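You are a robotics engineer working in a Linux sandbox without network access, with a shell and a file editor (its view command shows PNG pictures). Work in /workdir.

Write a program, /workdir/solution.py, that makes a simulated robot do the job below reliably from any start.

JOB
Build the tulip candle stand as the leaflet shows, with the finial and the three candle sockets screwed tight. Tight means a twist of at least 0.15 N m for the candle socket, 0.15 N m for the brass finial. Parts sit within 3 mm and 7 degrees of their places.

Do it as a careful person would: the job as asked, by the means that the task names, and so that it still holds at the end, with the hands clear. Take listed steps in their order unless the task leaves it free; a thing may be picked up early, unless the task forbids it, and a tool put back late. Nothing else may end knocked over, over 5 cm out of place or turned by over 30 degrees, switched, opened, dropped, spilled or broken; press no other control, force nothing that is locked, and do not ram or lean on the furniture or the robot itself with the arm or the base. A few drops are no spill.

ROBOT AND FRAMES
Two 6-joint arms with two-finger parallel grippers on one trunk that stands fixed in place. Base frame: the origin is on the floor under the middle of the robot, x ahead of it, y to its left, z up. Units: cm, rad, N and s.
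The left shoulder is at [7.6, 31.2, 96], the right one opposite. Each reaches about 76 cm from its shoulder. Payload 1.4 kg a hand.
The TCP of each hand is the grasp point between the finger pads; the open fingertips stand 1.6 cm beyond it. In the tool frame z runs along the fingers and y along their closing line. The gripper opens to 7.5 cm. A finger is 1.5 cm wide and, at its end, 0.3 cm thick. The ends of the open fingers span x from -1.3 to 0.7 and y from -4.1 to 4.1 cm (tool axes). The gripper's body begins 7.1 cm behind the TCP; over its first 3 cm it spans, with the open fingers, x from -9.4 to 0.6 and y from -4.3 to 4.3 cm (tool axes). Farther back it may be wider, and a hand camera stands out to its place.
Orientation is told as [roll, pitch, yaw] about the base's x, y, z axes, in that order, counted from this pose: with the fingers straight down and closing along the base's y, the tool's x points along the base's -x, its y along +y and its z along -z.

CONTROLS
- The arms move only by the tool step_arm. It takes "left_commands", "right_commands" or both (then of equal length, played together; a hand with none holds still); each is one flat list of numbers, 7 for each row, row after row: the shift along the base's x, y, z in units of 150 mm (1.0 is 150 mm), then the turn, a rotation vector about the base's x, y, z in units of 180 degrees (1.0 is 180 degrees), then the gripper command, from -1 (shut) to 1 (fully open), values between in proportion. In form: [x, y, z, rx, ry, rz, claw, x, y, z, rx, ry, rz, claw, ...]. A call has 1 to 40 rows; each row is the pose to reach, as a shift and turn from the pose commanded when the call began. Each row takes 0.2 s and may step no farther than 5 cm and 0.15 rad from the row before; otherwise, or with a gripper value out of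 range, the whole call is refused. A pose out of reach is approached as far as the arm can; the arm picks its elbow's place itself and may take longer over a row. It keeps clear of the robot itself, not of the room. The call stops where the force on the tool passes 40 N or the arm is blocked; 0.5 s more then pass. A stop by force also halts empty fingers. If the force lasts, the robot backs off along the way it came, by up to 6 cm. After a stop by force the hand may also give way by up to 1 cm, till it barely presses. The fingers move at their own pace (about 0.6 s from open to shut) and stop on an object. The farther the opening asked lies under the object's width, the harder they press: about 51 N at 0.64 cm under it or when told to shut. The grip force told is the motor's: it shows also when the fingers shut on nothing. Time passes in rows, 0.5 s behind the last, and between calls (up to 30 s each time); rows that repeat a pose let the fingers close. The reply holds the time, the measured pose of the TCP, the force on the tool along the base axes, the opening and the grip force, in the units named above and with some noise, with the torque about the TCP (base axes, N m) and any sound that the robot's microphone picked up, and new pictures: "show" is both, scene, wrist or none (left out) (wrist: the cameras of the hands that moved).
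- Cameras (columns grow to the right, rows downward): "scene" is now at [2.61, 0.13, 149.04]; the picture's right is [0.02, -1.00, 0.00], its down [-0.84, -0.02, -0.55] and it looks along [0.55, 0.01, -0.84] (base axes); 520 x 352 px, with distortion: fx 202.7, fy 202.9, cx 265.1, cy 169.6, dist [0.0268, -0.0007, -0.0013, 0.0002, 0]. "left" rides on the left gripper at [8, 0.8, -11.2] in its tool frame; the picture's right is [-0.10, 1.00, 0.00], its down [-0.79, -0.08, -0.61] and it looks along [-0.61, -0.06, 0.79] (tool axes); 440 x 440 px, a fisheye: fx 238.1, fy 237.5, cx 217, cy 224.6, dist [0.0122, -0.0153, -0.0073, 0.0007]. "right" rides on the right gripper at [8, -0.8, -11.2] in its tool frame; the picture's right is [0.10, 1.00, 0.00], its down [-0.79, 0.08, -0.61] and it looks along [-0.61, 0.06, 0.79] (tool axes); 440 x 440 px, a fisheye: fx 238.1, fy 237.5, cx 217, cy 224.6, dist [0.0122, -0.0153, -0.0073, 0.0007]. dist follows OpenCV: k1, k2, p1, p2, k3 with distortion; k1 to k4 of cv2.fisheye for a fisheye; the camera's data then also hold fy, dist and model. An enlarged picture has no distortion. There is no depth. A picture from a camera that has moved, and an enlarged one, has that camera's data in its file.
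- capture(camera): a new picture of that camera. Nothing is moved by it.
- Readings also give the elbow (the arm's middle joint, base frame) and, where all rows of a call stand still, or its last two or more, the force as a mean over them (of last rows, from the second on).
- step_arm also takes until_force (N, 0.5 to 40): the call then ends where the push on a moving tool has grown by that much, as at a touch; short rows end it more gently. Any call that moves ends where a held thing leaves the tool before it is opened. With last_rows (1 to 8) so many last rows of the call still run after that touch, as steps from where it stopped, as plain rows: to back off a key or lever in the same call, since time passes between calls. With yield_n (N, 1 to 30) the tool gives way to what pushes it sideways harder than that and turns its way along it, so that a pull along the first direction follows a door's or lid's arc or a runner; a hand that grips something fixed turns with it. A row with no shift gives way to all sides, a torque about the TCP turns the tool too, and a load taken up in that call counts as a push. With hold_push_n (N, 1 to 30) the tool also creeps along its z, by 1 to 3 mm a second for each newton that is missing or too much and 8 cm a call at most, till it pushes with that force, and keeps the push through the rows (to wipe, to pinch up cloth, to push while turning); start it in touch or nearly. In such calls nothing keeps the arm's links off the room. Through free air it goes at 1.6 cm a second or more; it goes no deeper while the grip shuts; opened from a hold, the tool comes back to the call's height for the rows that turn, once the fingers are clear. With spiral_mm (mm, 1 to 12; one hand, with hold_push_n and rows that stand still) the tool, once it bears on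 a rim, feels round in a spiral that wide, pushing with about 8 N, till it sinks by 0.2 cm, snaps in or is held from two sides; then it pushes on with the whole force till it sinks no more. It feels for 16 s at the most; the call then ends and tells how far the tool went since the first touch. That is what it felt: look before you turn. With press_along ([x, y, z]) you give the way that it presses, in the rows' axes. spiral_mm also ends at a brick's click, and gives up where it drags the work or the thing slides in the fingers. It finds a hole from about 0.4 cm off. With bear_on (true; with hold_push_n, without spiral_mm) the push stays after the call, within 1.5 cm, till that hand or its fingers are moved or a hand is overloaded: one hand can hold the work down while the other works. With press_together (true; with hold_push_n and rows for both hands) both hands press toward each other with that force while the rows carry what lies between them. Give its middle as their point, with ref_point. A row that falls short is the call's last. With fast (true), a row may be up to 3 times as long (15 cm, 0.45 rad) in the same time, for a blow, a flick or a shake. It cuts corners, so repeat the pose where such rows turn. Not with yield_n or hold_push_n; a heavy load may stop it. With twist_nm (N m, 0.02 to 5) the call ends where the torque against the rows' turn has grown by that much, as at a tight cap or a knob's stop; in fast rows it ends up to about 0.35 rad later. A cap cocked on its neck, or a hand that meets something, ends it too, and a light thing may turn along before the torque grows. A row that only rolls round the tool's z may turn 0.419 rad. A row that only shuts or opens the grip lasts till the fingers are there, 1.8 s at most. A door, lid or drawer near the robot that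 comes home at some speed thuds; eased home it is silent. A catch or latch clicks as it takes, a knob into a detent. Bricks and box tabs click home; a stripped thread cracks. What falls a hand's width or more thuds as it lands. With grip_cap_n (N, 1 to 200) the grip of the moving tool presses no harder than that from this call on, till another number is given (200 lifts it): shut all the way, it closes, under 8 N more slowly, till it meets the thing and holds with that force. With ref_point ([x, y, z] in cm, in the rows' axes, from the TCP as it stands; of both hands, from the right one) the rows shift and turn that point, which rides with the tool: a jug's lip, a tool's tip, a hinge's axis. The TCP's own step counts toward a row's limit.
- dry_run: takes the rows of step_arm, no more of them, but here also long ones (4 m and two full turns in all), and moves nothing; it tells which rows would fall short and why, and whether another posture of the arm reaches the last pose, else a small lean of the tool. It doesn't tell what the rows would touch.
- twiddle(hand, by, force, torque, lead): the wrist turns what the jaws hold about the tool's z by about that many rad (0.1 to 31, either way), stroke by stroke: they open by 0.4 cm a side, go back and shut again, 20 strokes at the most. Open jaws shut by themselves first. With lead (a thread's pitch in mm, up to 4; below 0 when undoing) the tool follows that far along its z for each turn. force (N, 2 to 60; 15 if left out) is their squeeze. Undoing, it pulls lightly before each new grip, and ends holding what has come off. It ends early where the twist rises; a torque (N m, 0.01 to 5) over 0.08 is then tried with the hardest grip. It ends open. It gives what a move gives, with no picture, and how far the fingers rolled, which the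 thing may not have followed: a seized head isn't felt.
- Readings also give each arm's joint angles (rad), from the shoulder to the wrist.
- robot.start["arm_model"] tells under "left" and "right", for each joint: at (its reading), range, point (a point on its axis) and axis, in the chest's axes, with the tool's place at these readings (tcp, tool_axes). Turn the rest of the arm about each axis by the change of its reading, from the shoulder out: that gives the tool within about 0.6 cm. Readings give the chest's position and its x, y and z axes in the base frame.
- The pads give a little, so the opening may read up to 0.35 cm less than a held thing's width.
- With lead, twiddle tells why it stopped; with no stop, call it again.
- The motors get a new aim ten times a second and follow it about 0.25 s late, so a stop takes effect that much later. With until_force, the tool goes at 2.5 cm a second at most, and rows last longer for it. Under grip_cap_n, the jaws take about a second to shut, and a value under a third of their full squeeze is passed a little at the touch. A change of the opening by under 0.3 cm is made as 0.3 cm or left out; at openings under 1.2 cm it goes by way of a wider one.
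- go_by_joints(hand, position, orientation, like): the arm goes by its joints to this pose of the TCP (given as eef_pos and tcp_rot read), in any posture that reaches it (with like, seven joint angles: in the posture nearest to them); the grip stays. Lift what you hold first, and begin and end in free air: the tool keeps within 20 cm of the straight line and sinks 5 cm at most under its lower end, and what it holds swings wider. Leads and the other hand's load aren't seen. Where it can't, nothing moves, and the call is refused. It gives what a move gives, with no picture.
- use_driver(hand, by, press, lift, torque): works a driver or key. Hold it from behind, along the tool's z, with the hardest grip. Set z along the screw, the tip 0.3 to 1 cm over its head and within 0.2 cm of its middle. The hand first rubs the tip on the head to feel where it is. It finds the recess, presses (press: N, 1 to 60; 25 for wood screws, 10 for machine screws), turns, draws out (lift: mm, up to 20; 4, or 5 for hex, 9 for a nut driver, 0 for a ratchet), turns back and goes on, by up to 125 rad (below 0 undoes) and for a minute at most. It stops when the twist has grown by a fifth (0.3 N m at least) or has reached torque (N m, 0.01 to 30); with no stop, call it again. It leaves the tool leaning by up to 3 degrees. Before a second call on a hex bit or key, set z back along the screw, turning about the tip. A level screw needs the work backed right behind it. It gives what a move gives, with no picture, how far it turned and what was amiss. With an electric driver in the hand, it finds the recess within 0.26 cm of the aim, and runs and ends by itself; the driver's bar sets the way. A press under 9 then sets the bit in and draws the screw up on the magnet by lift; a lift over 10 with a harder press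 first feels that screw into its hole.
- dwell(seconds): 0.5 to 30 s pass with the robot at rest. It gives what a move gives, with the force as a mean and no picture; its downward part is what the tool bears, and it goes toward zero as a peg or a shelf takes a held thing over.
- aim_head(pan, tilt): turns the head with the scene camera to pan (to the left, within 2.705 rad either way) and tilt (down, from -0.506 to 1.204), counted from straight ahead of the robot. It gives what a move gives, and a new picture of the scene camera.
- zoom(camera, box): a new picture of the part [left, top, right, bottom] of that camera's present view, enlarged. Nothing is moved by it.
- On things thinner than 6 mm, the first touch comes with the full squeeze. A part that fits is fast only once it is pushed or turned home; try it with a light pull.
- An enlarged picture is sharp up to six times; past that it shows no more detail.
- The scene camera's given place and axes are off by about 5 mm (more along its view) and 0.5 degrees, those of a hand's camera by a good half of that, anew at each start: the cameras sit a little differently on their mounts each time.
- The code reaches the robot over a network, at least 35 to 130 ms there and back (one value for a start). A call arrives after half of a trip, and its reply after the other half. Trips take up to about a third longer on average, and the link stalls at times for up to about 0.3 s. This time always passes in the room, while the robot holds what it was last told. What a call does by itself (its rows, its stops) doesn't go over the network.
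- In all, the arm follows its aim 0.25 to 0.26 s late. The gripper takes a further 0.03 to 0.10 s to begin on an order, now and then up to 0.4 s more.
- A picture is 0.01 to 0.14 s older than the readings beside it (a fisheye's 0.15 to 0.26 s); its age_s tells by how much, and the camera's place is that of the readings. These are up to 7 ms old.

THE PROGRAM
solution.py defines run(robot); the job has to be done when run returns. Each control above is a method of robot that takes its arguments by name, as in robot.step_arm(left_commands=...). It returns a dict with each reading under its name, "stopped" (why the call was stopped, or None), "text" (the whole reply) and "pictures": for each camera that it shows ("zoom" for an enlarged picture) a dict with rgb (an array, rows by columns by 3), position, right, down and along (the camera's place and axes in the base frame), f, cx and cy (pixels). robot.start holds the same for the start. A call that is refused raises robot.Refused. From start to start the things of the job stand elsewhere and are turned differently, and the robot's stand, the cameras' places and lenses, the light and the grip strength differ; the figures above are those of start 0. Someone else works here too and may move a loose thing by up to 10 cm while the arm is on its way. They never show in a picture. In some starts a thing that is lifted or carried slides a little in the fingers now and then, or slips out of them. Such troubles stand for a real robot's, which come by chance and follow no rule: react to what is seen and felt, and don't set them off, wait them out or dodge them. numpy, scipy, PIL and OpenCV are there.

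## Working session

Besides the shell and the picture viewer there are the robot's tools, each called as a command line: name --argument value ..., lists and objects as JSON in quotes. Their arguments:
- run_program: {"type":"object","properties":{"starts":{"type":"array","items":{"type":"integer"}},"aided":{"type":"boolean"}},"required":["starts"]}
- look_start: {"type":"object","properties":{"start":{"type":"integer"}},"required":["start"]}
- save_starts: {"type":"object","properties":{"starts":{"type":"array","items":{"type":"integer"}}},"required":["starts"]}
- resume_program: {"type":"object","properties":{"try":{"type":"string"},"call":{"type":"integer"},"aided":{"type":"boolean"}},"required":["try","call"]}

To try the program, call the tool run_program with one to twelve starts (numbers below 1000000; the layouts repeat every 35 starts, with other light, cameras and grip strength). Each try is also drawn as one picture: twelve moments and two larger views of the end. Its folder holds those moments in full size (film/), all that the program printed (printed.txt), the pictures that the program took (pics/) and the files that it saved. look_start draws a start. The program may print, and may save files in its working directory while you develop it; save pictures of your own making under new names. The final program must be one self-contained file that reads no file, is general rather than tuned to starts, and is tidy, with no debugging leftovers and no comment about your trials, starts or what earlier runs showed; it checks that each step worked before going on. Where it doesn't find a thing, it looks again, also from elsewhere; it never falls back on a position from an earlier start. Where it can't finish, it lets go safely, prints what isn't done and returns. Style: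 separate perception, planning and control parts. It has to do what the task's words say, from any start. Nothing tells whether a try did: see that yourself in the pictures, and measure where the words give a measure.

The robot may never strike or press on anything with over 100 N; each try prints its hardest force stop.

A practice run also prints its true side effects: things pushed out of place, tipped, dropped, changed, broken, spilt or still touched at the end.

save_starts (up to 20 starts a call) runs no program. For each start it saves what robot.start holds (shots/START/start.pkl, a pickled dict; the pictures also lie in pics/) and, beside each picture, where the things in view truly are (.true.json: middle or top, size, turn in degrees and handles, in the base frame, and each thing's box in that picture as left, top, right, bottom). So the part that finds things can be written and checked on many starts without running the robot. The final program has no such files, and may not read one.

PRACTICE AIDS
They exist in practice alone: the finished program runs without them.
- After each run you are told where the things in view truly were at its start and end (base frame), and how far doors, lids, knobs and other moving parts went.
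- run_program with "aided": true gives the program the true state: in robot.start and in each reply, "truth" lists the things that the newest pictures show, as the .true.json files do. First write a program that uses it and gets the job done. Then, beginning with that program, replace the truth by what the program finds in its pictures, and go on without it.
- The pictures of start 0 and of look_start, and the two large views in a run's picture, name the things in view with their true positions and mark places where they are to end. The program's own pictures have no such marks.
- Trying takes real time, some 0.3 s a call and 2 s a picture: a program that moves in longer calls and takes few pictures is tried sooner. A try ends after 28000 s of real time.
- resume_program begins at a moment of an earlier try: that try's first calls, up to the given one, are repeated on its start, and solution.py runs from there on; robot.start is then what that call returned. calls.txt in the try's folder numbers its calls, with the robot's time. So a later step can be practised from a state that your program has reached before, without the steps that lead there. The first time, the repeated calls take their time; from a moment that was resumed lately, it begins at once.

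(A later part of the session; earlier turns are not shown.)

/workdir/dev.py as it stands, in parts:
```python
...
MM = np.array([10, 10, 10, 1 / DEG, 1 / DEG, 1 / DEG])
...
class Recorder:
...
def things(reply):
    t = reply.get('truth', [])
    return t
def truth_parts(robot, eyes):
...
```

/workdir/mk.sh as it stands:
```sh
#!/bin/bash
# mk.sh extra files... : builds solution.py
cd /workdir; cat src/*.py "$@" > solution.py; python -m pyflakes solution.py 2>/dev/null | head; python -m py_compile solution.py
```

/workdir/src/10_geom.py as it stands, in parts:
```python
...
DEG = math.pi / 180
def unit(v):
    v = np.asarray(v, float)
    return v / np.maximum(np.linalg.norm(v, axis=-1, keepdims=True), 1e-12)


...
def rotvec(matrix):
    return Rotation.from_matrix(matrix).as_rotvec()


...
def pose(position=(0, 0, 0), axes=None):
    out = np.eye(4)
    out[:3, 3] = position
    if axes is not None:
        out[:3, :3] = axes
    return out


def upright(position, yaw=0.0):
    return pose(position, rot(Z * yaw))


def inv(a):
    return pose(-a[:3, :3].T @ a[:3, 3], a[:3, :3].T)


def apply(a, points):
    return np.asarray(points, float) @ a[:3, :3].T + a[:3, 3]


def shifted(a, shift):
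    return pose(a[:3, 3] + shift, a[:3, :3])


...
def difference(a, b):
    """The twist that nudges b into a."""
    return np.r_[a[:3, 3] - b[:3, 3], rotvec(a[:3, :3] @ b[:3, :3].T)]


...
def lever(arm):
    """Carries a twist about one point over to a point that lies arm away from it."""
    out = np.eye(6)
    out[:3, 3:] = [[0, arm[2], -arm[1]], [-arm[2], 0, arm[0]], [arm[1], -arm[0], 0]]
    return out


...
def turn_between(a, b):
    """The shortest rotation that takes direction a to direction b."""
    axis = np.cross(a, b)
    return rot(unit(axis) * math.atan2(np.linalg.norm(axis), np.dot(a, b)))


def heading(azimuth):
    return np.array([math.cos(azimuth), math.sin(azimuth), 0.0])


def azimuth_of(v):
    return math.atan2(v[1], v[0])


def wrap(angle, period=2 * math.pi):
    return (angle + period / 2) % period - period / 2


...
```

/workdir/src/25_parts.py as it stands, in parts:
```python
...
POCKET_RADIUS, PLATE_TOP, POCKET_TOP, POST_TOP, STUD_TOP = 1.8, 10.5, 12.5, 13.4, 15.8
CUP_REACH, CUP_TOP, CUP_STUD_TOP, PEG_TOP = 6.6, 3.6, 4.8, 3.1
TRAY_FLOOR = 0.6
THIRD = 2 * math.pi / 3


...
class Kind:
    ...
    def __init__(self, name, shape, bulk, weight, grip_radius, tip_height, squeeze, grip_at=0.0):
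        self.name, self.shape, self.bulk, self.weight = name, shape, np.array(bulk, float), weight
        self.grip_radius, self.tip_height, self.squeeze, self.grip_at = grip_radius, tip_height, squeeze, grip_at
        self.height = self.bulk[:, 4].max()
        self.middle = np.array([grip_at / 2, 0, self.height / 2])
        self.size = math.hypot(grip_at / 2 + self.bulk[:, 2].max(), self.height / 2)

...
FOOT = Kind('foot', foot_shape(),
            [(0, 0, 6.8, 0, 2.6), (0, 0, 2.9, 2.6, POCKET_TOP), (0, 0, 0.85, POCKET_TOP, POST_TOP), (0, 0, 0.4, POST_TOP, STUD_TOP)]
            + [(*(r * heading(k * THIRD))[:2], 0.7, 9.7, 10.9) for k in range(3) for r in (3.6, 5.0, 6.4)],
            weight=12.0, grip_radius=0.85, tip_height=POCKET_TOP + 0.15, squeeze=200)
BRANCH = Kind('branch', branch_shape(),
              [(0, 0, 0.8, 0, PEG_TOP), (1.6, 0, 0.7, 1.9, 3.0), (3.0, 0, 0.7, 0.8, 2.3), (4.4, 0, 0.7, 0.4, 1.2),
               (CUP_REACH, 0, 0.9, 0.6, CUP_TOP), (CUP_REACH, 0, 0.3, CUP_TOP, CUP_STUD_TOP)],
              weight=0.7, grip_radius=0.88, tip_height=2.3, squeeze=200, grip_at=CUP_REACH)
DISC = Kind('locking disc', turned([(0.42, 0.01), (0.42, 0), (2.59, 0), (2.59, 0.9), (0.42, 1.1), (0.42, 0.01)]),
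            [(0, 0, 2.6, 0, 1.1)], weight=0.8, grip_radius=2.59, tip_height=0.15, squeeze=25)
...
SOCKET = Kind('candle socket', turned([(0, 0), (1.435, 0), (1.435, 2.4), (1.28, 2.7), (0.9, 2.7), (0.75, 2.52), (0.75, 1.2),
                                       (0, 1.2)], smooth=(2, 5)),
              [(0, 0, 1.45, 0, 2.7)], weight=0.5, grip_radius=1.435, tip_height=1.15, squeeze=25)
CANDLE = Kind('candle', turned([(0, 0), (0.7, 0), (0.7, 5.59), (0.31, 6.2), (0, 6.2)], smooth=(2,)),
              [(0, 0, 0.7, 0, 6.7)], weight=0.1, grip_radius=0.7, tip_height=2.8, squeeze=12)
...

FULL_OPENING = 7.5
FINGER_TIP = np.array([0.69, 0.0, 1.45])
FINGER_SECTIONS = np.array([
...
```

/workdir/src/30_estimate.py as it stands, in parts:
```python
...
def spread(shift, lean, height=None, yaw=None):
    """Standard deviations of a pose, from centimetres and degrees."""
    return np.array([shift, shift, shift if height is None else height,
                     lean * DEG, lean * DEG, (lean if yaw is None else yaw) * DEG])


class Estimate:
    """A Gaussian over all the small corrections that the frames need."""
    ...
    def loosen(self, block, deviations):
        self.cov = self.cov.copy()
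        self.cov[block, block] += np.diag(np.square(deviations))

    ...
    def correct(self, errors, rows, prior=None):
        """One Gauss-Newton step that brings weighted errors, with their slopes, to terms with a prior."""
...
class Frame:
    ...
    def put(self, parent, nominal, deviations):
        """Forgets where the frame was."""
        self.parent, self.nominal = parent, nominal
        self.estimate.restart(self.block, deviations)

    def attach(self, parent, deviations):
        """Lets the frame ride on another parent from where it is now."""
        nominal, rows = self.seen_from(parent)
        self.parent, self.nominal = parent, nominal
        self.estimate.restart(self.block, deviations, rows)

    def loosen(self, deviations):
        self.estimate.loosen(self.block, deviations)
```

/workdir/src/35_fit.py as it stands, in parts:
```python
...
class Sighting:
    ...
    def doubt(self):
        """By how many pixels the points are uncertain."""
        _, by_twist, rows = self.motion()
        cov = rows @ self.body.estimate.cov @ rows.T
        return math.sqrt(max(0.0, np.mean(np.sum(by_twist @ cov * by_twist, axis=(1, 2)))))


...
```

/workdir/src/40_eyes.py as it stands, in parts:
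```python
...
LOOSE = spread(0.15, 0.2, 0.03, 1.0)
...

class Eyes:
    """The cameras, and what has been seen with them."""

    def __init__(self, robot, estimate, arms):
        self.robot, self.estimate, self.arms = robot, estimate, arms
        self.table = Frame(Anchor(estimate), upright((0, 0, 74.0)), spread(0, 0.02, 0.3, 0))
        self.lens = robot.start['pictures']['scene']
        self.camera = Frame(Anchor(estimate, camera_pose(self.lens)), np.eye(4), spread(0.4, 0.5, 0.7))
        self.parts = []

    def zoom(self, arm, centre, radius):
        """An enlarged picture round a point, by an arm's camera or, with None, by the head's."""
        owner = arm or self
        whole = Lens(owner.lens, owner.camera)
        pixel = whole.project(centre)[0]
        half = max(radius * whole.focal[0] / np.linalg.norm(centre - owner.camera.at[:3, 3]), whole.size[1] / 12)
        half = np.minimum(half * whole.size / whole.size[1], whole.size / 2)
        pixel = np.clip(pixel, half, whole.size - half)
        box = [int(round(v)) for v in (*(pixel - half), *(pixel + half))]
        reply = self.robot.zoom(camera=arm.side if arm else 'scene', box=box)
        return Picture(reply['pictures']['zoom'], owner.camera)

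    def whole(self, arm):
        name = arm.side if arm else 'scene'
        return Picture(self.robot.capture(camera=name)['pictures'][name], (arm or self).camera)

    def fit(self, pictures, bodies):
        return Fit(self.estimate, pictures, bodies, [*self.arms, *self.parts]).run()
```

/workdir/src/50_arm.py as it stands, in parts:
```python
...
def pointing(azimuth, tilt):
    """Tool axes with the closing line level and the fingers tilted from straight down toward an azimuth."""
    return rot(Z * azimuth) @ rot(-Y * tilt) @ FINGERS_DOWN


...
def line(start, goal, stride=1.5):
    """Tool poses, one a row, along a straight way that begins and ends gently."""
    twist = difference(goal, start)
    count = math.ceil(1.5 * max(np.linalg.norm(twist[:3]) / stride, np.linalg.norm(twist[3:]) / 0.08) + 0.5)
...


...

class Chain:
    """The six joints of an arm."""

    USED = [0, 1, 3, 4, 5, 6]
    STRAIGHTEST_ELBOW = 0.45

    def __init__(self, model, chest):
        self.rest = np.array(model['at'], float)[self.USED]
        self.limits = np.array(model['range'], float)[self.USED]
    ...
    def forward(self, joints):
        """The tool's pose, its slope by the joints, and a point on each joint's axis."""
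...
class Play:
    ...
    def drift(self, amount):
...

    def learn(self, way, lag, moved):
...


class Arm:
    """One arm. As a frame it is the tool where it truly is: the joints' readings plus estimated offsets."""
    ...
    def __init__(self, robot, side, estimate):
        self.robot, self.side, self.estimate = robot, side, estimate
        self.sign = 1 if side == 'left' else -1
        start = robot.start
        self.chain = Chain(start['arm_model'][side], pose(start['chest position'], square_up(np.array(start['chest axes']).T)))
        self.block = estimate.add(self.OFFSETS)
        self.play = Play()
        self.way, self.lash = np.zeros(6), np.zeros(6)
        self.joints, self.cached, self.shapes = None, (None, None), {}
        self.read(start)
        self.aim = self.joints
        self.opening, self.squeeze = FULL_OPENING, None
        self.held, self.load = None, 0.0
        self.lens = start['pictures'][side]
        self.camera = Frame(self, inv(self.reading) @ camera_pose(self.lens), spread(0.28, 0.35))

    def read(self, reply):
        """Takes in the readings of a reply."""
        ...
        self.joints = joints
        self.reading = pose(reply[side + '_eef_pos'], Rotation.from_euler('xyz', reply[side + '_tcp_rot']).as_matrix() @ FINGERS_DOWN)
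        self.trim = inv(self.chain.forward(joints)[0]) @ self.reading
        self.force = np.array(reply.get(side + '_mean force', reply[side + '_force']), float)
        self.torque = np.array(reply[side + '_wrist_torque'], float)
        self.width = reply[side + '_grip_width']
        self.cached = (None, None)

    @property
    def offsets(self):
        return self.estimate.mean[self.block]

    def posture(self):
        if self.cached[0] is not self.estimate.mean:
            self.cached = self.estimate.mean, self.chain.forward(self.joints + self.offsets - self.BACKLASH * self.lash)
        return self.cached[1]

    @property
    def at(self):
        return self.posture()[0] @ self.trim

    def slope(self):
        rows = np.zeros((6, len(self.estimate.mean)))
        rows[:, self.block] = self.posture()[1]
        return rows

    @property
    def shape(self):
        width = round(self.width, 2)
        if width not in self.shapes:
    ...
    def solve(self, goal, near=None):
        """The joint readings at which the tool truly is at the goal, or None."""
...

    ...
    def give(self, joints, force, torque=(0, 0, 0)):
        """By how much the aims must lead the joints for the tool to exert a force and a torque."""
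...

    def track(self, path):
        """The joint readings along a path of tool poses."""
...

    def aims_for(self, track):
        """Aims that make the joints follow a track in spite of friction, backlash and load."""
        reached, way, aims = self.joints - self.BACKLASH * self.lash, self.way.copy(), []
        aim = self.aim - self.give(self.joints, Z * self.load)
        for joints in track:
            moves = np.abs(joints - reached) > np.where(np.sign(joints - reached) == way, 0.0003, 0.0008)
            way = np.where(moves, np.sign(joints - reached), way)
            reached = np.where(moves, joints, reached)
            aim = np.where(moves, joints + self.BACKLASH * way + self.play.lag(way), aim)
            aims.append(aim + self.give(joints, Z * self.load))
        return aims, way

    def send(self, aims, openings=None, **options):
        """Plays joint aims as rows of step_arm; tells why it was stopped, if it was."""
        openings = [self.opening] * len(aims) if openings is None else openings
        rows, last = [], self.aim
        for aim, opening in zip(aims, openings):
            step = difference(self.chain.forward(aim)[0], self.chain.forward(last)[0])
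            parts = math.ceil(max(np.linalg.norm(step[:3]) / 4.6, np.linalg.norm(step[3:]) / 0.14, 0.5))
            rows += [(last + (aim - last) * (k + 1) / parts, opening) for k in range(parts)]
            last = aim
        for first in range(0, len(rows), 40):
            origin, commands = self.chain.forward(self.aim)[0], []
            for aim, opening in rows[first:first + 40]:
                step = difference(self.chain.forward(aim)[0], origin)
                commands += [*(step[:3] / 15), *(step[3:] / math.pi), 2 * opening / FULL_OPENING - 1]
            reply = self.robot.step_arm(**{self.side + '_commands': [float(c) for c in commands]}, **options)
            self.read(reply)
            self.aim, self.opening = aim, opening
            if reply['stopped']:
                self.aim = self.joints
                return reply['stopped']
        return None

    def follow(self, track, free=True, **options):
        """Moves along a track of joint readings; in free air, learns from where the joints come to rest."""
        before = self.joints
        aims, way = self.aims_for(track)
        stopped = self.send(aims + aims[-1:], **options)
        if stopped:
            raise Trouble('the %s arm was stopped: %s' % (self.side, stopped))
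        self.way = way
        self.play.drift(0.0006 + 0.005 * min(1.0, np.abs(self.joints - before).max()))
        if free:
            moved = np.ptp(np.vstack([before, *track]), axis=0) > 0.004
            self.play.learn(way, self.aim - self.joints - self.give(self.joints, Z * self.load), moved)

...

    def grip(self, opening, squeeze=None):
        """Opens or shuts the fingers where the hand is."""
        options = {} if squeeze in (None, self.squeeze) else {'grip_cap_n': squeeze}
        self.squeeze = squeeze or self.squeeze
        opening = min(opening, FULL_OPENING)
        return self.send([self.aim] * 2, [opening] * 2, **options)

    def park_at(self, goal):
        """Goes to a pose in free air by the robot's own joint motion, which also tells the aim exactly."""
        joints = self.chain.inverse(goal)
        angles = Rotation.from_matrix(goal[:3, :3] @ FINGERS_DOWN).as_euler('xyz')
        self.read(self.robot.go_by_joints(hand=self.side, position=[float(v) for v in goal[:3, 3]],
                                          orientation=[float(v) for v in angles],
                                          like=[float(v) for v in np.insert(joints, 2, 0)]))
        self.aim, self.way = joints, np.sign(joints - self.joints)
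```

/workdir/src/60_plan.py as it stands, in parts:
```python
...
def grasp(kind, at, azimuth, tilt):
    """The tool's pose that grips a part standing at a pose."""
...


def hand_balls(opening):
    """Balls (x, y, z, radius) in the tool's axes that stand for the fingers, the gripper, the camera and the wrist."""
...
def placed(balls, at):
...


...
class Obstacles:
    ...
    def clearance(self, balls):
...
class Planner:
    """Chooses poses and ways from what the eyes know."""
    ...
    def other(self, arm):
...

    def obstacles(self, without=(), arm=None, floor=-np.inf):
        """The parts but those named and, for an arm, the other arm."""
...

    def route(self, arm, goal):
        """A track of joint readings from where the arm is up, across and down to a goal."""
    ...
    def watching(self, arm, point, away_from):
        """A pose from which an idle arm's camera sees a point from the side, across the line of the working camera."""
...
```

```bash
cd /workdir && python - <<'E'
import re
s=open('src/50_arm.py').read()
old=s[s.index("    def aims_for(self, track):"):s.index("    def send(self")]
new='''    def aims_for(self, track, push):
        """Aims that make the joints follow a track in spite of friction and backlash while the tool exerts a push."""
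        reached, way, aims = self.joints - self.BACKLASH * self.lash, self.way.copy(), []
        aim = self.aim - self.lead
        for count, joints in enumerate(track, 1):
            moves = np.abs(joints - reached) > np.where(np.sign(joints - reached) == way, 0.0003, 0.0008)
            way = np.where(moves, np.sign(joints - reached), way)
            reached = np.where(moves, joints, reached)
            aim = np.where(moves, joints + self.BACKLASH * way + self.play.lag(way), aim)
            lead = self.lead + (self.give(joints, push) - self.lead) * min(1.0, count / min(len(track), 4))
            aims.append(aim + lead)
        return aims, way, lead

'''
s=s.replace(old,new)
old=s[s.index("    def follow(self, track"):s.index("    def grip(self")]
new='''    def follow(self, track, push=None, openings=None, **options):
        """Moves along a track of joint readings: in touch, with a push in newtons, or else in free air."""
        before = self.joints
        weight = self.held.kind.weight if self.held else 0.0
        aims, self.way, self.lead = self.aims_for(track, Z * weight if push is None else push)
        stopped = self.send(aims + aims[-1:], openings and openings + openings[-1:], **options)
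        self.play.drift(0.0006 + 0.005 * min(1.0, np.abs(self.joints - before).max()))
        if stopped:
            raise Stopped('the %s arm was %s' % (self.side, stopped))
        if push is None:
            lag = self.aim - self.joints - self.lead
            if np.abs(lag - self.play.lag(self.way)).max() > 0.035:
                self.aim = self.joints + self.lead + self.play.lag(self.way)
            else:
                self.play.learn(self.way, lag, np.ptp(np.vstack([before, *track]), axis=0) > 0.004)

    def move(self, goal, stride=1.5, push=None, **options):
        self.follow(self.track(line(self.at, goal, stride)), push, **options)

    def strain(self):
        """The force (N) and torque (N m) that the tool exerts, as told by how far the joints stay behind their aims."""
        slope = self.chain.forward(self.joints)[1]
        torques = self.STIFFNESS * (self.aim - self.joints - self.play.lag(self.way))
        return np.linalg.solve(slope.T, torques) * (100, 100, 100, 1, 1, 1)

'''
s=s.replace(old,new)
s=s.replace("        self.held, self.load = None, 0.0\n","        self.held, self.lead = None, np.zeros(6)\n")
s=s.replace("""                self.aim = self.joints
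                return reply""","""                self.aim, self.lead = self.joints, np.zeros(6)
                return reply""")
s=s.replace('''class Chain:''','''class Stopped(Trouble):
    """The robot cut a move short."""


class Chain:''')
s=s.replace("        self.aim, self.way = joints, np.sign(joints - self.joints)","        self.aim, self.way, self.lead = joints, np.sign(joints - self.joints), np.zeros(6)")
open('src/50_arm.py','w').write(s)

s=open('src/25_parts.py').read()
s=s.replace("weight=12.0, grip_radius=0.85","weight=15.5, grip_radius=0.85")
open('src/25_parts.py','w').write(s)
E
cat >> src/60_plan.py <<'E'

    def choose_hold(self, arm, part, seat, tilts):
        """The tilt, and the azimuths at the part and at its seat, with which an arm best takes it there."""
        kind, room = part.kind, self.obstacles([part], floor=TRAY_FLOOR - 0.7)
        opening, best = kind.opening, (-np.inf,)

        def options(at, heights, tilt, azimuths):
            bearing = self.bearing(arm, apply(at, (kind.grip_at, 0, 0)))
            scores = []
            for azimuth in azimuths:
                turn, tool = wrap(azimuth - bearing), grasp(kind, at, azimuth, tilt)
                ease = self.ease(arm, [shifted(tool, h * Z) for h in heights], opening, room) if abs(turn) < 1.75 else -1
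                scores.append(ease - 0.2 * turn ** 2 if ease > 0 else -np.inf)
            return np.array(scores)

        azimuths = np.arange(-180, 180, 10) * DEG
        turn = azimuth_of(seat.at[:3, 0]) - azimuth_of(part.at[:3, 0])
        for rank, tilt in enumerate(tilts):
            here = options(part.at, (0, 4), tilt, azimuths)
            there = options(seat.at, (0, seat.entry + 2), tilt, azimuths + turn)
            if kind is BRANCH:
                first = second = np.argmax(here + there)
            else:
                first, second = np.argmax(here), np.argmax(there)
            score = here[first] + there[second] - 0.1 * rank
            if score > best[0]:
                best = score, tilt, azimuths[first], azimuths[second] + turn
        return best
E
python - <<'E'
s=open('/workdir/src/25_parts.py').read()
s=s.replace("        self.height = self.bulk[:, 4].max()\n","        self.opening = min(2 * grip_radius + 1.6, FULL_OPENING)\n        self.height = self.bulk[:, 4].max()\n")
s=s.replace("FULL_OPENING = 7.5\n","").replace("TRAY_FLOOR = 0.6\n","TRAY_FLOOR = 0.6\nFULL_OPENING = 7.5\n")
open('/workdir/src/25_parts.py','w').write(s)
s=open('/workdir/src/40_eyes.py').read()
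s=s.replace('''class Eyes:''','''class Seat:
    """Where a part belongs on another part, and how far above that it begins to enter."""

    def __init__(self, parent, local, entry):
        self.parent, self.local, self.entry = parent, local, entry

    @property
    def at(self):
        return self.parent.at @ self.local

    def miss(self, part):
        """The twist by which a part is off this seat, in the seat's axes; a round part has no turn to be off by."""
        relative = inv(self.at) @ part.at
        turn = relative[:3, :3] if part.kind is BRANCH else turn_between(Z, relative[:3, 2])
        return np.r_[relative[:3, 3], rotvec(turn)]


class Eyes:''')
s=s.replace('''    @property
    def middle(self):
        return apply(self.at, self.kind.middle)
''','''    @property
    def middle(self):
        return apply(self.at, self.kind.middle)

    def centre_in_hand(self):
        """Takes into account that the pads hold the gripped axis midway between them and along their faces."""
        for _ in range(2):
            local = self.local
            reach, axis = local[:3, :3] @ (self.kind.grip_at, 0, self.kind.tip_height + 0.6), local[:3, 2]
            rows = np.zeros((2, len(self.estimate.mean)))
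            rows[0, self.block] = lever(reach)[1] / 0.025
            rows[1, self.block] = np.r_[0, 0, 0, np.cross(axis, Y)] / (0.7 * DEG)
            self.estimate.correct(np.array([(local[1, 3] + reach[1]) / 0.025, axis[1] / (0.7 * DEG)]), rows)
''')
open('/workdir/src/40_eyes.py','w').write(s)
E
cat >> dev.py <<'E'
class _P(pickle.Pickler):
    def persistent_id(s, o):
        if isinstance(o, Recorder): return 'robot'
        if isinstance(o, (type, Kind, Shape)):
            for k, v in globals().items():
                if v is o and k not in ('o',): return 'g:' + k if not (isinstance(o, type) and o.__module__ != __name__) else None
            if isinstance(o, Shape):
                for k, v in globals().items():
                    if isinstance(v, Kind) and v.shape is o: return 's:' + k
        return None
def checkpoint(job, name):
    with open('ck_%s.pkl' % name, 'wb') as f: _P(f).dump((job, SHOT[0], job.robot.n, job.robot.last['clock'] if 'clock' in job.robot.last else 0))
    print('== checkpoint %s at call %d' % (name, job.robot.n))
def restore(robot, path):
    class U(pickle.Unpickler):
        def persistent_load(s, p):
            return robot if p == 'robot' else globals()[p[2:]] if p[0] == 'g' else globals()[p[2:]].shape
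    job, SHOT[0], robot.n, _ = U(open(path, 'rb')).load()
    return job
def truth_of(robot, name):
    r = robot.capture(camera='scene'); print('  truth', [(t['centre'], t['yaw'], t['tilt']) for t in things(r) if name in t['name']])
E
cat > x2.py <<'E'

def say(*a): print('  ', *a)
class Job:
    def __init__(self, robot):
        self.robot, self.estimate = robot, Estimate()
        self.left, self.right = self.arms = [Arm(robot, side, self.estimate) for side in ('left', 'right')]
        self.eyes = Eyes(robot, self.estimate, self.arms)
        self.plan = Planner(self.eyes, self.arms)
        self.stand = []

    def rest_pose(self, arm):
        return pose((22, 42 * arm.sign, 99), pointing(0.3 * arm.sign, 25 * DEG))

    def go(self, arm, goal, opening=None):
        arm.opening = opening or arm.opening
        arm.follow(self.plan.route(arm, goal))

    def rest(self, arm):
        if np.linalg.norm(arm.at[:3, 3] - self.rest_pose(arm)[:3, 3]) > 4:
            self.go(arm, self.rest_pose(arm))

    def look(self, arms, centre, radius, bodies, tag=''):
        TAG[0] = tag
        return self.eyes.fit([self.eyes.zoom(arm, centre, radius) for arm in arms], bodies)

    def calibrate(self, arm):
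        foot = self.foot; F = foot.at[:3, 3]
        for turn, opening in ((30, 7.5), (-30, 3.0)):
            azimuth = self.plan.bearing(arm, F) + turn * DEG * arm.sign
            back = max(7, np.linalg.norm((F - arm.chain.base)[:2]) - 50)
            self.go(arm, pose(F - back * heading(azimuth) + 20 * Z, pointing(azimuth, 35 * DEG)), opening); TAG[0] = 'calib'
            if opening > 7:
                self.eyes.fit([self.eyes.whole(arm)], [arm, foot])
            self.look([arm], (foot.at[:3, 3] + 12 * Z + arm.at[:3, 3]) / 2, 7, [arm, foot], 'calib')

    def approach(self, arm, part, goal, opening, lift=3.5):
        kind = part.kind
        centre = lambda: apply(part.at, (kind.grip_at / 2, 0, kind.tip_height + 1))
        self.go(arm, shifted(goal(), lift * Z), opening)
        self.look([arm], centre() + Z, max(6, kind.size * 1.3) if kind is not FOOT else 6, [arm, part], 'over ' + kind.name)
        arm.move(goal(), 0.5)
        self.look([arm], centre(), max(4.5, kind.size * 1.2) if kind is not FOOT else 5, [arm, part], 'at ' + kind.name)
        for _ in range(2):
            error = difference(arm.at, goal()); say('err', error * MM)
            if np.linalg.norm(error[:3]) < 0.12:
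                break
            arm.move(goal(), 0.3)

    def slide_foot(self, arm, site):
        foot = self.foot
        yaw, bearing = azimuth_of(foot.at[:3, 0]), self.plan.bearing(arm, foot.at[:3, 3])
        turn = wrap(azimuth_of(site[:3, 0]) - yaw, THIRD)
        wanted = bearing + (self.plan.bearing(arm, site[:3, 3]) - bearing - turn) / 2
        azimuth = wanted + wrap(yaw - wanted, THIRD / 2)
        self.approach(arm, foot, lambda: grasp(FOOT, foot.at, azimuth, 38 * DEG), 3.2, 3.5)
        arm.grip(0, 200); start = arm.at
        goal = upright(site[:3, 3], yaw + turn) @ inv(upright(foot.at[:3, 3], yaw)) @ start
        compliance = (arm.chain.forward(arm.joints)[1] @ arm.give(arm.joints, Z))[2]
        lift = min(12.0, 3.9 / compliance); say('width', arm.width, 'lift', lift, 'turn', turn / DEG, 'shift', goal[:3, 3] - start[:3, 3])
        foot.attach(arm, spread(0.1, 1))
        arm.follow([arm.solve(start, arm.joints)] * 4, Z * lift)
        arm.move(goal, 0.5, Z * lift); say('dragged', difference(arm.at, goal) * MM, arm.force, arm.strain(), arm.width); truth_of(self.robot, 'foot')
        arm.follow([arm.solve(pose(np.r_[arm.at[:2, 3], goal[2, 3]], turn_between(arm.at[:3, 1], unit(arm.at[:3, 1] * (1, 1, 0))) @ arm.at[:3, :3]), arm.joints)] * 6, 0 * Z)
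        say('down', difference(arm.at, goal) * MM, arm.force, arm.strain())
        at = foot.at
        foot.put(self.eyes.table, upright((at[0, 3], at[1, 3], 0), azimuth_of(at[:3, 0])), spread(0.6, 0.02, 0.01, 4))
        arm.grip(3.5); arm.move(shifted(arm.at, 4.5 * Z), 1)
        self.look([arm], foot.at[:3, 3] + 10 * Z, 8, [arm, foot], 'slid'); truth_of(self.robot, 'foot')
        say('foot', foot.at[:3, 3], azimuth_of(foot.at[:3, 0]) / DEG, 'site', site[:3, 3])

    def pick(self, arm, part, azimuth, tilt):
        kind = part.kind
        part.loosen(LOOSE)
        relative = azimuth - azimuth_of(part.at[:3, 0])
        self.approach(arm, part, lambda: grasp(kind, part.at, azimuth_of(part.at[:3, 0]) + relative if kind is BRANCH else azimuth, tilt),
                      kind.opening, max(3.5, kind.height - kind.tip_height + 0.5))
        arm.grip(0, kind.squeeze); say('width', arm.width)
        part.attach(arm, np.r_[0.05, 0.3, 0.05, np.array([2, 1, 2]) * DEG]); arm.held = part
        part.centre_in_hand()
        arm.move(shifted(arm.at, 3 * Z), 0.4)
        before = part.local
        self.look([arm], part.middle, max(4, kind.size * 1.3), [arm, part], 'held ' + kind.name)
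        say('in hand', difference(part.local, before) * MM, 'w', arm.width)

    def holding_at(self, arm, seat, height, azimuth):
        """The tool's pose that holds its part a height above the seat."""
        part, there = arm.held, seat.at @ pose(height * Z)
        if part.kind is not BRANCH:
            there = there @ upright((0, 0, 0), azimuth + math.pi / 2 - azimuth_of((there @ inv(part.local))[:3, 1]))
        return there @ inv(part.local)

    def line_up(self, arm, seat, azimuth):
        part, watcher = arm.held, self.plan.other(arm)
        goal = lambda height: self.holding_at(arm, seat, height, azimuth)
        self.rest(watcher) if self.plan.obstacles(arm=arm).clearance(placed(hand_balls(arm.width), goal(seat.entry + 2))) < 0 and False else None
        self.go(arm, goal(seat.entry + 1.8))
        mouth = lambda: apply(seat.at, (0, 0, seat.entry))
        view = self.plan.watching(watcher, mouth(), arm.camera.at[:3, 3])
        self.watchers = [arm] if view is None else [arm, watcher]
        if view is not None:
            self.go(watcher, view, 7.5)
        for height, radius in ((seat.entry + 1.8, 7), (seat.entry + 0.35, 4.5), (seat.entry + 0.3, 4.5), (seat.entry + 0.3, 4.5)):
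            if radius < 7:
                arm.move(goal(height), 0.3)
            self.inspect(arm, part, seat, radius, 'line')
            if radius < 7 and np.linalg.norm(seat.miss(part)[:2]) < 0.04:
                break

    def inspect(self, arm, part, seat, radius, tag):
        centre = (apply(seat.at, (0, 0, seat.entry)) + apply(part.at, (min(1, part.kind.grip_at), 0, min(part.kind.height / 2, 2)))) / 2
        near = [p for p in self.stand if p is self.foot or np.linalg.norm(p.middle - centre) < radius + p.kind.size]
        fit = self.look(self.watchers, centre, radius, near + [arm] + ([part] if part not in near else []), tag + ' ' + part.kind.name)
        say('miss', seat.miss(part) * MM, 'sd', part.doubt(seat.parent) * MM)
        return fit

    def lower(self, arm, seat, azimuth):
        part = arm.held
        goal = lambda height: self.holding_at(arm, seat, height, azimuth)
        if seat.entry > 1.5:
            arm.move(goal(seat.entry - 0.6), 0.2, part.kind.weight * Z); say('entered', seat.miss(part) * MM, 'strain', arm.strain())
        arm.move(goal(0), 0.25, part.kind.weight * Z); say('down', seat.miss(part) * MM, 'strain', arm.strain())
        arm.follow([arm.solve(goal(0), arm.joints)] * 3, -2.0 * Z); say('pressed', seat.miss(part) * MM, 'strain', arm.strain())
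        part.loosen(np.r_[0.05, 0.03, 0.05, np.array([1, 1, 1]) * DEG]); self.foot.loosen(spread(0.03, 0.01, 0.001, 0.3))
        self.inspect(arm, part, seat, 4.5, 'in')

    def release(self, arm, seat):
        part = arm.held
        arm.follow([arm.solve(arm.at, arm.joints)] * 2, 0 * Z)
        part.attach(seat.parent, spread(0.08, 1.5)); arm.held = None; self.stand.append(part)
        arm.grip(part.kind.opening); arm.move(shifted(arm.at, max(3, part.kind.height - part.kind.tip_height + 0.8) * Z), 1)
        self.inspect(arm, part, seat, max(5, part.kind.size * 1.4), 'left')

    def fit_part(self, arm, part, seat, tilts):
        hold = self.plan.choose_hold(arm, part, seat, np.array(tilts) * DEG)
        print('PART', part.kind, np.array(hold) / (1, DEG, DEG, DEG) if len(hold) > 1 else 'no hold')
        _, tilt, here, there = hold
        self.rest(self.plan.other(arm)) if False else None
        self.pick(arm, part, here, tilt)
        self.rest(self.plan.other(arm))
        self.line_up(arm, seat, there)
        self.lower(arm, seat, there)
        return there

def run(robot):
    robot = Recorder(robot)
    job = Job(robot); job.P = P = truth_parts(robot, job.eyes); job.foot = foot = P[FOOT][0]; job.stand.append(foot)
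    L, R = job.arms
    for arm in job.arms: arm.park_at(job.rest_pose(arm))
    job.calibrate(R); job.rest(R); job.calibrate(L)
    site = upright((max(35, P[CANDLE][0].at[0, 3] + 1), P[SOCKET][0].at[1, 3] + 13.5, 74), -20 * DEG)
    job.slide_foot(L, site); checkpoint(job, 'foot')
    free = [0, 1, 2]
    for br in P[BRANCH]:
        seats = {k: Seat(foot, upright((0, 0, 0), k * THIRD) @ pose((POCKET_RADIUS, 0, PLATE_TOP)), POCKET_TOP - PLATE_TOP) for k in free}
        k = max(free, key=lambda k: job.plan.choose_hold(L, br, seats[k], [30 * DEG])[0] * (-1 if br is not P[BRANCH][2] else 1) - 1e3 * np.isinf(job.plan.choose_hold(L, br, seats[k], [30 * DEG])[0]) if False else -abs(wrap(azimuth_of(seats[k].at[:3, 0]) - [100, -20, 220][P[BRANCH].index(br)] * DEG)))
        free.remove(k)
        job.fit_part(L, br, seats[k], (30, 35, 25, 40)); job.release(L, seats[k]); truth_of(robot, 'branch')
    checkpoint(job, 'branches')
    seat = Seat(foot, pose(13.6 * Z), 2.2)
    job.fit_part(L, P[DISC][0], seat, (30, 35, 25, 40)); job.release(L, seat); truth_of(robot, 'disc')
    checkpoint(job, 'disc')
    for arm in job.arms: job.rest(arm)
E
./mk.sh dev.py x2.py
```

```text
(no output)
```

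run_program --starts '[0,2]' --aided true

```text
start 0: the program ran to its end; ended at 311 s after 162 calls; force stops 0; side effects: none; picture: runs/009_start0/film.png
truly, at the start (base frame, cm): candle stand foot middle [48.1, 2.4, 81.9], turned -118.0 degrees; wax pan middle [37.9, -23.6, 75.1], turned -93.0 degrees; short candle middle [36.4, 26.8, 77.7], turned -92.0 degrees; red tulip glass middle [37.4, -32.8, 79.1], turned -93.0 degrees; brass branch middle [53.9, 35.2, 77.0], turned -92.0 degrees; brass branch middle [45.4, 35.6, 77.0], turned -92.0 degrees; wax pan middle [46.5, -24.0, 75.1], turned -93.0 degrees; short candle middle [45.0, 26.5, 77.7], turned -92.0 degrees; red tulip glass middle [54.6, -33.7, 79.1], turned -93.0 degrees; red tulip glass middle [46.0, -33.3, 79.1], turned -93.0 degrees; wax pan middle [55.1, -24.4, 75.1], turned -93.0 degrees; short candle middle [53.6, 26.2, 77.7], turned -92.0 degrees; brass branch middle [36.8, 35.9, 77.0], turned -92.0 degrees; locking disc middle [47.7, 19.9, 75.1], turned -92.0 degrees; candle socket middle [38.3, -15.9, 75.9], turned -93.0 degrees; candle socket middle [46.9, -16.3, 75.9], turned -93.0 degrees
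truly, at the end (base frame, cm): candle stand foot middle [43.1, 0.6, 81.9], turned -105.0 degrees; wax pan middle [37.9, -23.6, 75.1], turned -93.0 degrees; short candle middle [36.4, 26.8, 77.7], turned -92.0 degrees; red tulip glass middle [37.4, -32.8, 79.1], turned -93.0 degrees; brass branch middle [39.3, -3.0, 86.9], turned -136.0 degrees; brass branch middle [48.1, -0.7, 86.9], turned -15.0 degrees; wax pan middle [46.5, -24.0, 75.1], turned -93.0 degrees; short candle middle [45.0, 26.5, 77.7], turned -92.0 degrees; red tulip glass middle [54.6, -33.7, 79.1], turned -93.0 degrees; red tulip glass middle [46.0, -33.3, 79.1], turned -93.0 degrees; wax pan middle [55.1, -24.4, 75.1], turned -93.0 degrees; short candle middle [53.6, 26.2, 77.7], turned -92.0 degrees; brass branch middle [41.6, 6.1, 87.5], turned 105.0 degrees; locking disc middle [43.0, 0.7, 89.3], turned -179.0 degrees; candle socket middle [38.3, -15.9, 75.9], turned -93.0 degrees; candle socket middle [46.9, -16.3, 75.9], turned -93.0 degrees
ART locking disc [  1.35  30.    10.   -75.42]
  #37 over locking disc (0.2s): left 0.74/133 d0.0; disc 0.79/185 d2.6
  #38 at locking disc (0.3s): left 0.59/117 d0.0; disc 0.78/185 d0.4
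   err [-1.21 -0.63 -0.06 -0.08  0.11 -0.21]
   err [ 3.17 -0.97  0.72 -0.13 -0.27  0.31]
   width 5.0
  #39 held locking disc (0.3s): left 0.62/92 d0.0; disc 0.64/166 d0.6
   in hand [-0.36  0.04  0.5  -0.05  0.72  0.03] w 5.0
  #40 line locking disc (1.1s): foot 0.60/414,0.65/379 d1.5; branch 0.38/132,0.28/128 d1.2; branch 0.55/248,0.52/198 d1.3; branch 0.59/245,0.60/184 d1.3; left 0.75/150,0.52/103 d0.0; disc 0.57/166,0.70/144 d0.2
   miss [-0.7  -0.57 38.69  0.27 -0.09  0.  ] sd [0.11 0.13 0.09 0.14 0.16 2.7 ]
  #41 line locking disc (0.9s): foot 0.66/355,0.65/150 d0.4; branch 0.25/84,0.14/90 d0.3; branch 0.55/104,0.49/196 d0.3; branch 0.57/131,0.42/69 d0.3; left 0.63/103,0.47/89 d0.0; disc 0.50/165,0.66/147 d0.0
   miss [-0.81  0.68 23.59  0.06  0.01  0.  ] sd [0.09 0.1  0.07 0.11 0.12 2.69]
  #42 line locking disc (0.6s): foot 0.64/353,0.57/150 d0.1; branch 0.25/86,0.13/90 d0.1; branch 0.55/103,0.45/198 d0.1; branch 0.58/134,0.37/70 d0.0; left 0.63/104,0.42/89 d0.0; disc 0.50/165,0.64/147 d0.0
   miss [-0.81  0.86 23.51  0.04  0.02  0.  ] sd [0.08 0.08 0.06 0.1  0.1  2.69]
  #43 line locking disc (0.7s): foot 0.64/363,0.41/156 d0.8; branch 0.30/81,0.15/87 d0.7; branch 0.55/109,0.37/193 d0.7; branch 0.54/148,0.32/68 d0.7; left 0.65/103,0.43/89 d0.0; disc 0.54/165,0.55/152 d0.0
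   miss [-0.39 -0.34 25.19 -0.18  0.26  0.  ] sd [0.08 0.08 0.07 0.09 0.09 2.69]
   entered [ 0.31 -0.27 16.07  0.07  0.3   0.  ] strain [-5.95  2.97 -1.18 -0.98 -1.43  0.49]
   down [ 0.4  -0.55 11.13 -0.1   0.09  0.  ] strain [-14.47   7.2   -9.39  -2.93  -3.8    1.4 ]
   pressed [ 0.3   0.35 10.   -0.06 -0.23  0.  ] strain [-6.52  2.95 -8.48 -1.45 -1.84  0.67]
  #44 in locking disc (0.8s): foot 0.62/344,0.44/175 d2.0; branch 0.33/72,0.11/80 d1.7; branch 0.52/61,0.31/167 d1.8; branch 0.60/91,0.35/80 d1.8; left 0.61/117,0.42/73 d0.0; disc 0.25/165,0.18/149 d2.5
   miss [-0.24  0.34  8.99 -2.08  0.05  0.  ] sd [0.15 0.17 0.11 0.27 0.33 2.86]
  #45 left locking disc (1.2s): foot 0.62/315,0.37/257 d2.1; branch 0.41/88,0.14/88 d1.8; branch 0.67/98,0.29/169 d1.9; branch 0.61/158,0.30/110 d1.9; disc 0.27/177,0.21/175 d1.6; left 0.58/76,0.18/61 d0.0
   miss [-0.89  1.19  9.13 -0.76 -0.47  0.  ] sd [0.16 0.18 0.11 0.32 0.28 3.23]
  truth [([43.0, 0.7, 89.3], -179.0, 10)]
== checkpoint disc at call 160

start 2: the program crashed; ended at 113 s after 58 calls; force stops 0; side effects: none; picture: runs/009_start2/film.png
truly, at the start (base frame, cm): candle stand foot middle [55.0, -0.5, 81.9], turned -97.0 degrees; wax pan middle [40.6, -26.4, 75.1], turned -90.0 degrees; short candle middle [41.7, 22.5, 77.7], turned -89.0 degrees; red tulip glass middle [40.6, -35.7, 79.1], turned -90.0 degrees; brass branch middle [58.7, 31.8, 77.0], turned -89.0 degrees; brass branch middle [50.1, 31.7, 77.0], turned -89.0 degrees; wax pan middle [49.2, -26.4, 75.1], turned -90.0 degrees; short candle middle [50.2, 22.6, 77.7], turned -89.0 degrees; red tulip glass middle [57.8, -35.6, 79.1], turned -90.0 degrees; red tulip glass middle [49.2, -35.7, 79.1], turned -90.0 degrees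; wax pan middle [57.8, -26.3, 75.1], turned -90.0 degrees; short candle middle [58.8, 22.8, 77.7], turned -89.0 degrees; brass branch middle [41.5, 31.6, 77.0], turned -89.0 degrees; locking disc middle [53.3, 16.2, 75.1], turned -89.0 degrees; candle socket middle [40.5, -18.7, 75.9], turned -90.0 degrees; candle socket middle [49.1, -18.7, 75.9], turned -90.0 degrees
truly, at the end (base frame, cm): candle stand foot middle [54.7, -1.2, 81.9], turned -101.0 degrees; wax pan middle [40.6, -26.4, 75.1], turned -90.0 degrees; short candle middle [41.7, 22.5, 77.7], turned -89.0 degrees; red tulip glass middle [40.6, -35.7, 79.1], turned -90.0 degrees; brass branch middle [58.7, 31.8, 77.0], turned -89.0 degrees; brass branch middle [50.1, 31.7, 77.0], turned -89.0 degrees; wax pan middle [49.2, -26.4, 75.1], turned -90.0 degrees; short candle middle [50.2, 22.6, 77.7], turned -89.0 degrees; red tulip glass middle [57.8, -35.6, 79.1], turned -90.0 degrees; red tulip glass middle [49.2, -35.7, 79.1], turned -90.0 degrees; wax pan middle [57.8, -26.3, 75.1], turned -90.0 degrees; short candle middle [58.8, 22.8, 77.7], turned -89.0 degrees; brass branch middle [52.8, 4.1, 87.7], turned 109.0 degrees; locking disc middle [53.3, 16.2, 75.1], turned -89.0 degrees; candle socket middle [40.5, -18.7, 75.9], turned -90.0 degrees; candle socket middle [49.1, -18.7, 75.9], turned -90.0 degrees
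1.0, 0)]
   foot [53.36 -1.19 73.9 ] -11.272696171004618 site [42.7 -5.2 74. ]
== checkpoint foot at call 28
PART branch [  1.4   30.    80.   277.73]
  #10 over branch (0.2s): left 0.68/145 d0.1; branch 0.21/239 d14.8
  #11 at branch (0.2s): left 0.63/169 d0.0; branch 0.13/272 d2.4
   err [ 1.32 -0.32  0.3  -0.15 -0.21 -0.32]
   err [-0.63 -0.19 -0.38 -0.12  0.09  0.07]
   width 1.67
  #12 held branch (0.3s): left 0.59/152 d0.0; branch 0.14/156 d0.4
   in hand [ 0.29  0.29 -0.06 -0.2  -0.95 -0.25] w 1.67
  #13 line branch (0.9s): foot 0.57/431,0.60/502 d2.2; left 0.61/137,0.44/86 d0.2; branch 0.13/159,0.18/250 d1.6
   miss [ 2.98  1.29 36.22  0.3  -0.87 -0.01] sd [0.27 0.34 0.34 0.36 0.36 0.31]
  #14 line branch (0.8s): foot 0.56/303,0.56/493 d0.3; left 0.49/104,0.28/21 d0.0; branch 0.10/160,0.12/204 d0.2
   miss [-0.14 -0.77 23.33 -0.31 -0.2   0.11] sd [0.18 0.2  0.24 0.29 0.34 0.24]
  #15 line branch (0.5s): foot 0.53/307,0.51/496 d0.7; left 0.50/104,0.25/21 d0.0; branch 0.10/160,0.10/204 d0.1
   miss [-0.39 -0.08 23.83 -0.19  0.11 -0.15] sd [0.15 0.17 0.21 0.26 0.32 0.21]
   entered [-1.13 -1.38 18.84  0.12  0.58  0.13] strain [-4.96  0.73 -2.22 -0.46 -1.27  0.52]
   down [-1.65  1.16  5.28  0.4   0.44 -0.11] strain [-12.53   3.37  -5.11  -1.41  -3.16   1.35]
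   pressed [-1.45  1.49  3.7   0.26  0.47 -0.13] strain [-1.21  0.48 -3.59 -0.2  -0.42  0.18]
  #16 in branch (0.6s): foot 0.58/271,0.43/498 d2.2; left 0.51/116,0.64/26 d0.1; branch 0.20/153,0.24/147 d0.9
   miss [-1.02  0.63  4.77  1.14  2.82  0.1 ] sd [0.2  0.24 0.16 0.29 0.36 0.27]
  #17 left branch (1.0s): foot 0.63/466,0.46/501 d1.2; branch 0.43/234,0.24/280 d0.7; left 0.57/127,0.56/72 d0.3
   miss [-0.09  1.05  4.98  0.97  4.13 -0.58] sd [0.22 0.23 0.22 0.34 0.49 0.2 ]
  truth [([58.7, 31.8, 77.0], -89.0, 0), ([50.1, 31.7, 77.0], -89.0, 0), ([52.8, 4.1, 87.7], 109.0, 10)]
PART branch no hold
Traceback (most recent call last):
  File "solution.py", line 1535, in run
    job.fit_part(L, br, seats[k], (30, 35, 25, 40)); job.release(L, seats[k]); truth_of(robot, 'branch')
    ~~~~~~~~~~~~^^^^^^^^^^^^^^^^^^^^^^^^^^^^^^^^^^^
  File "solution.py", line 1514, in fit_part
    _, tilt, here, there = hold
    ^^^^^^^^^^^^^^^^^^^^
ValueError: not enough values to unpack (expected 4, got 1)
```

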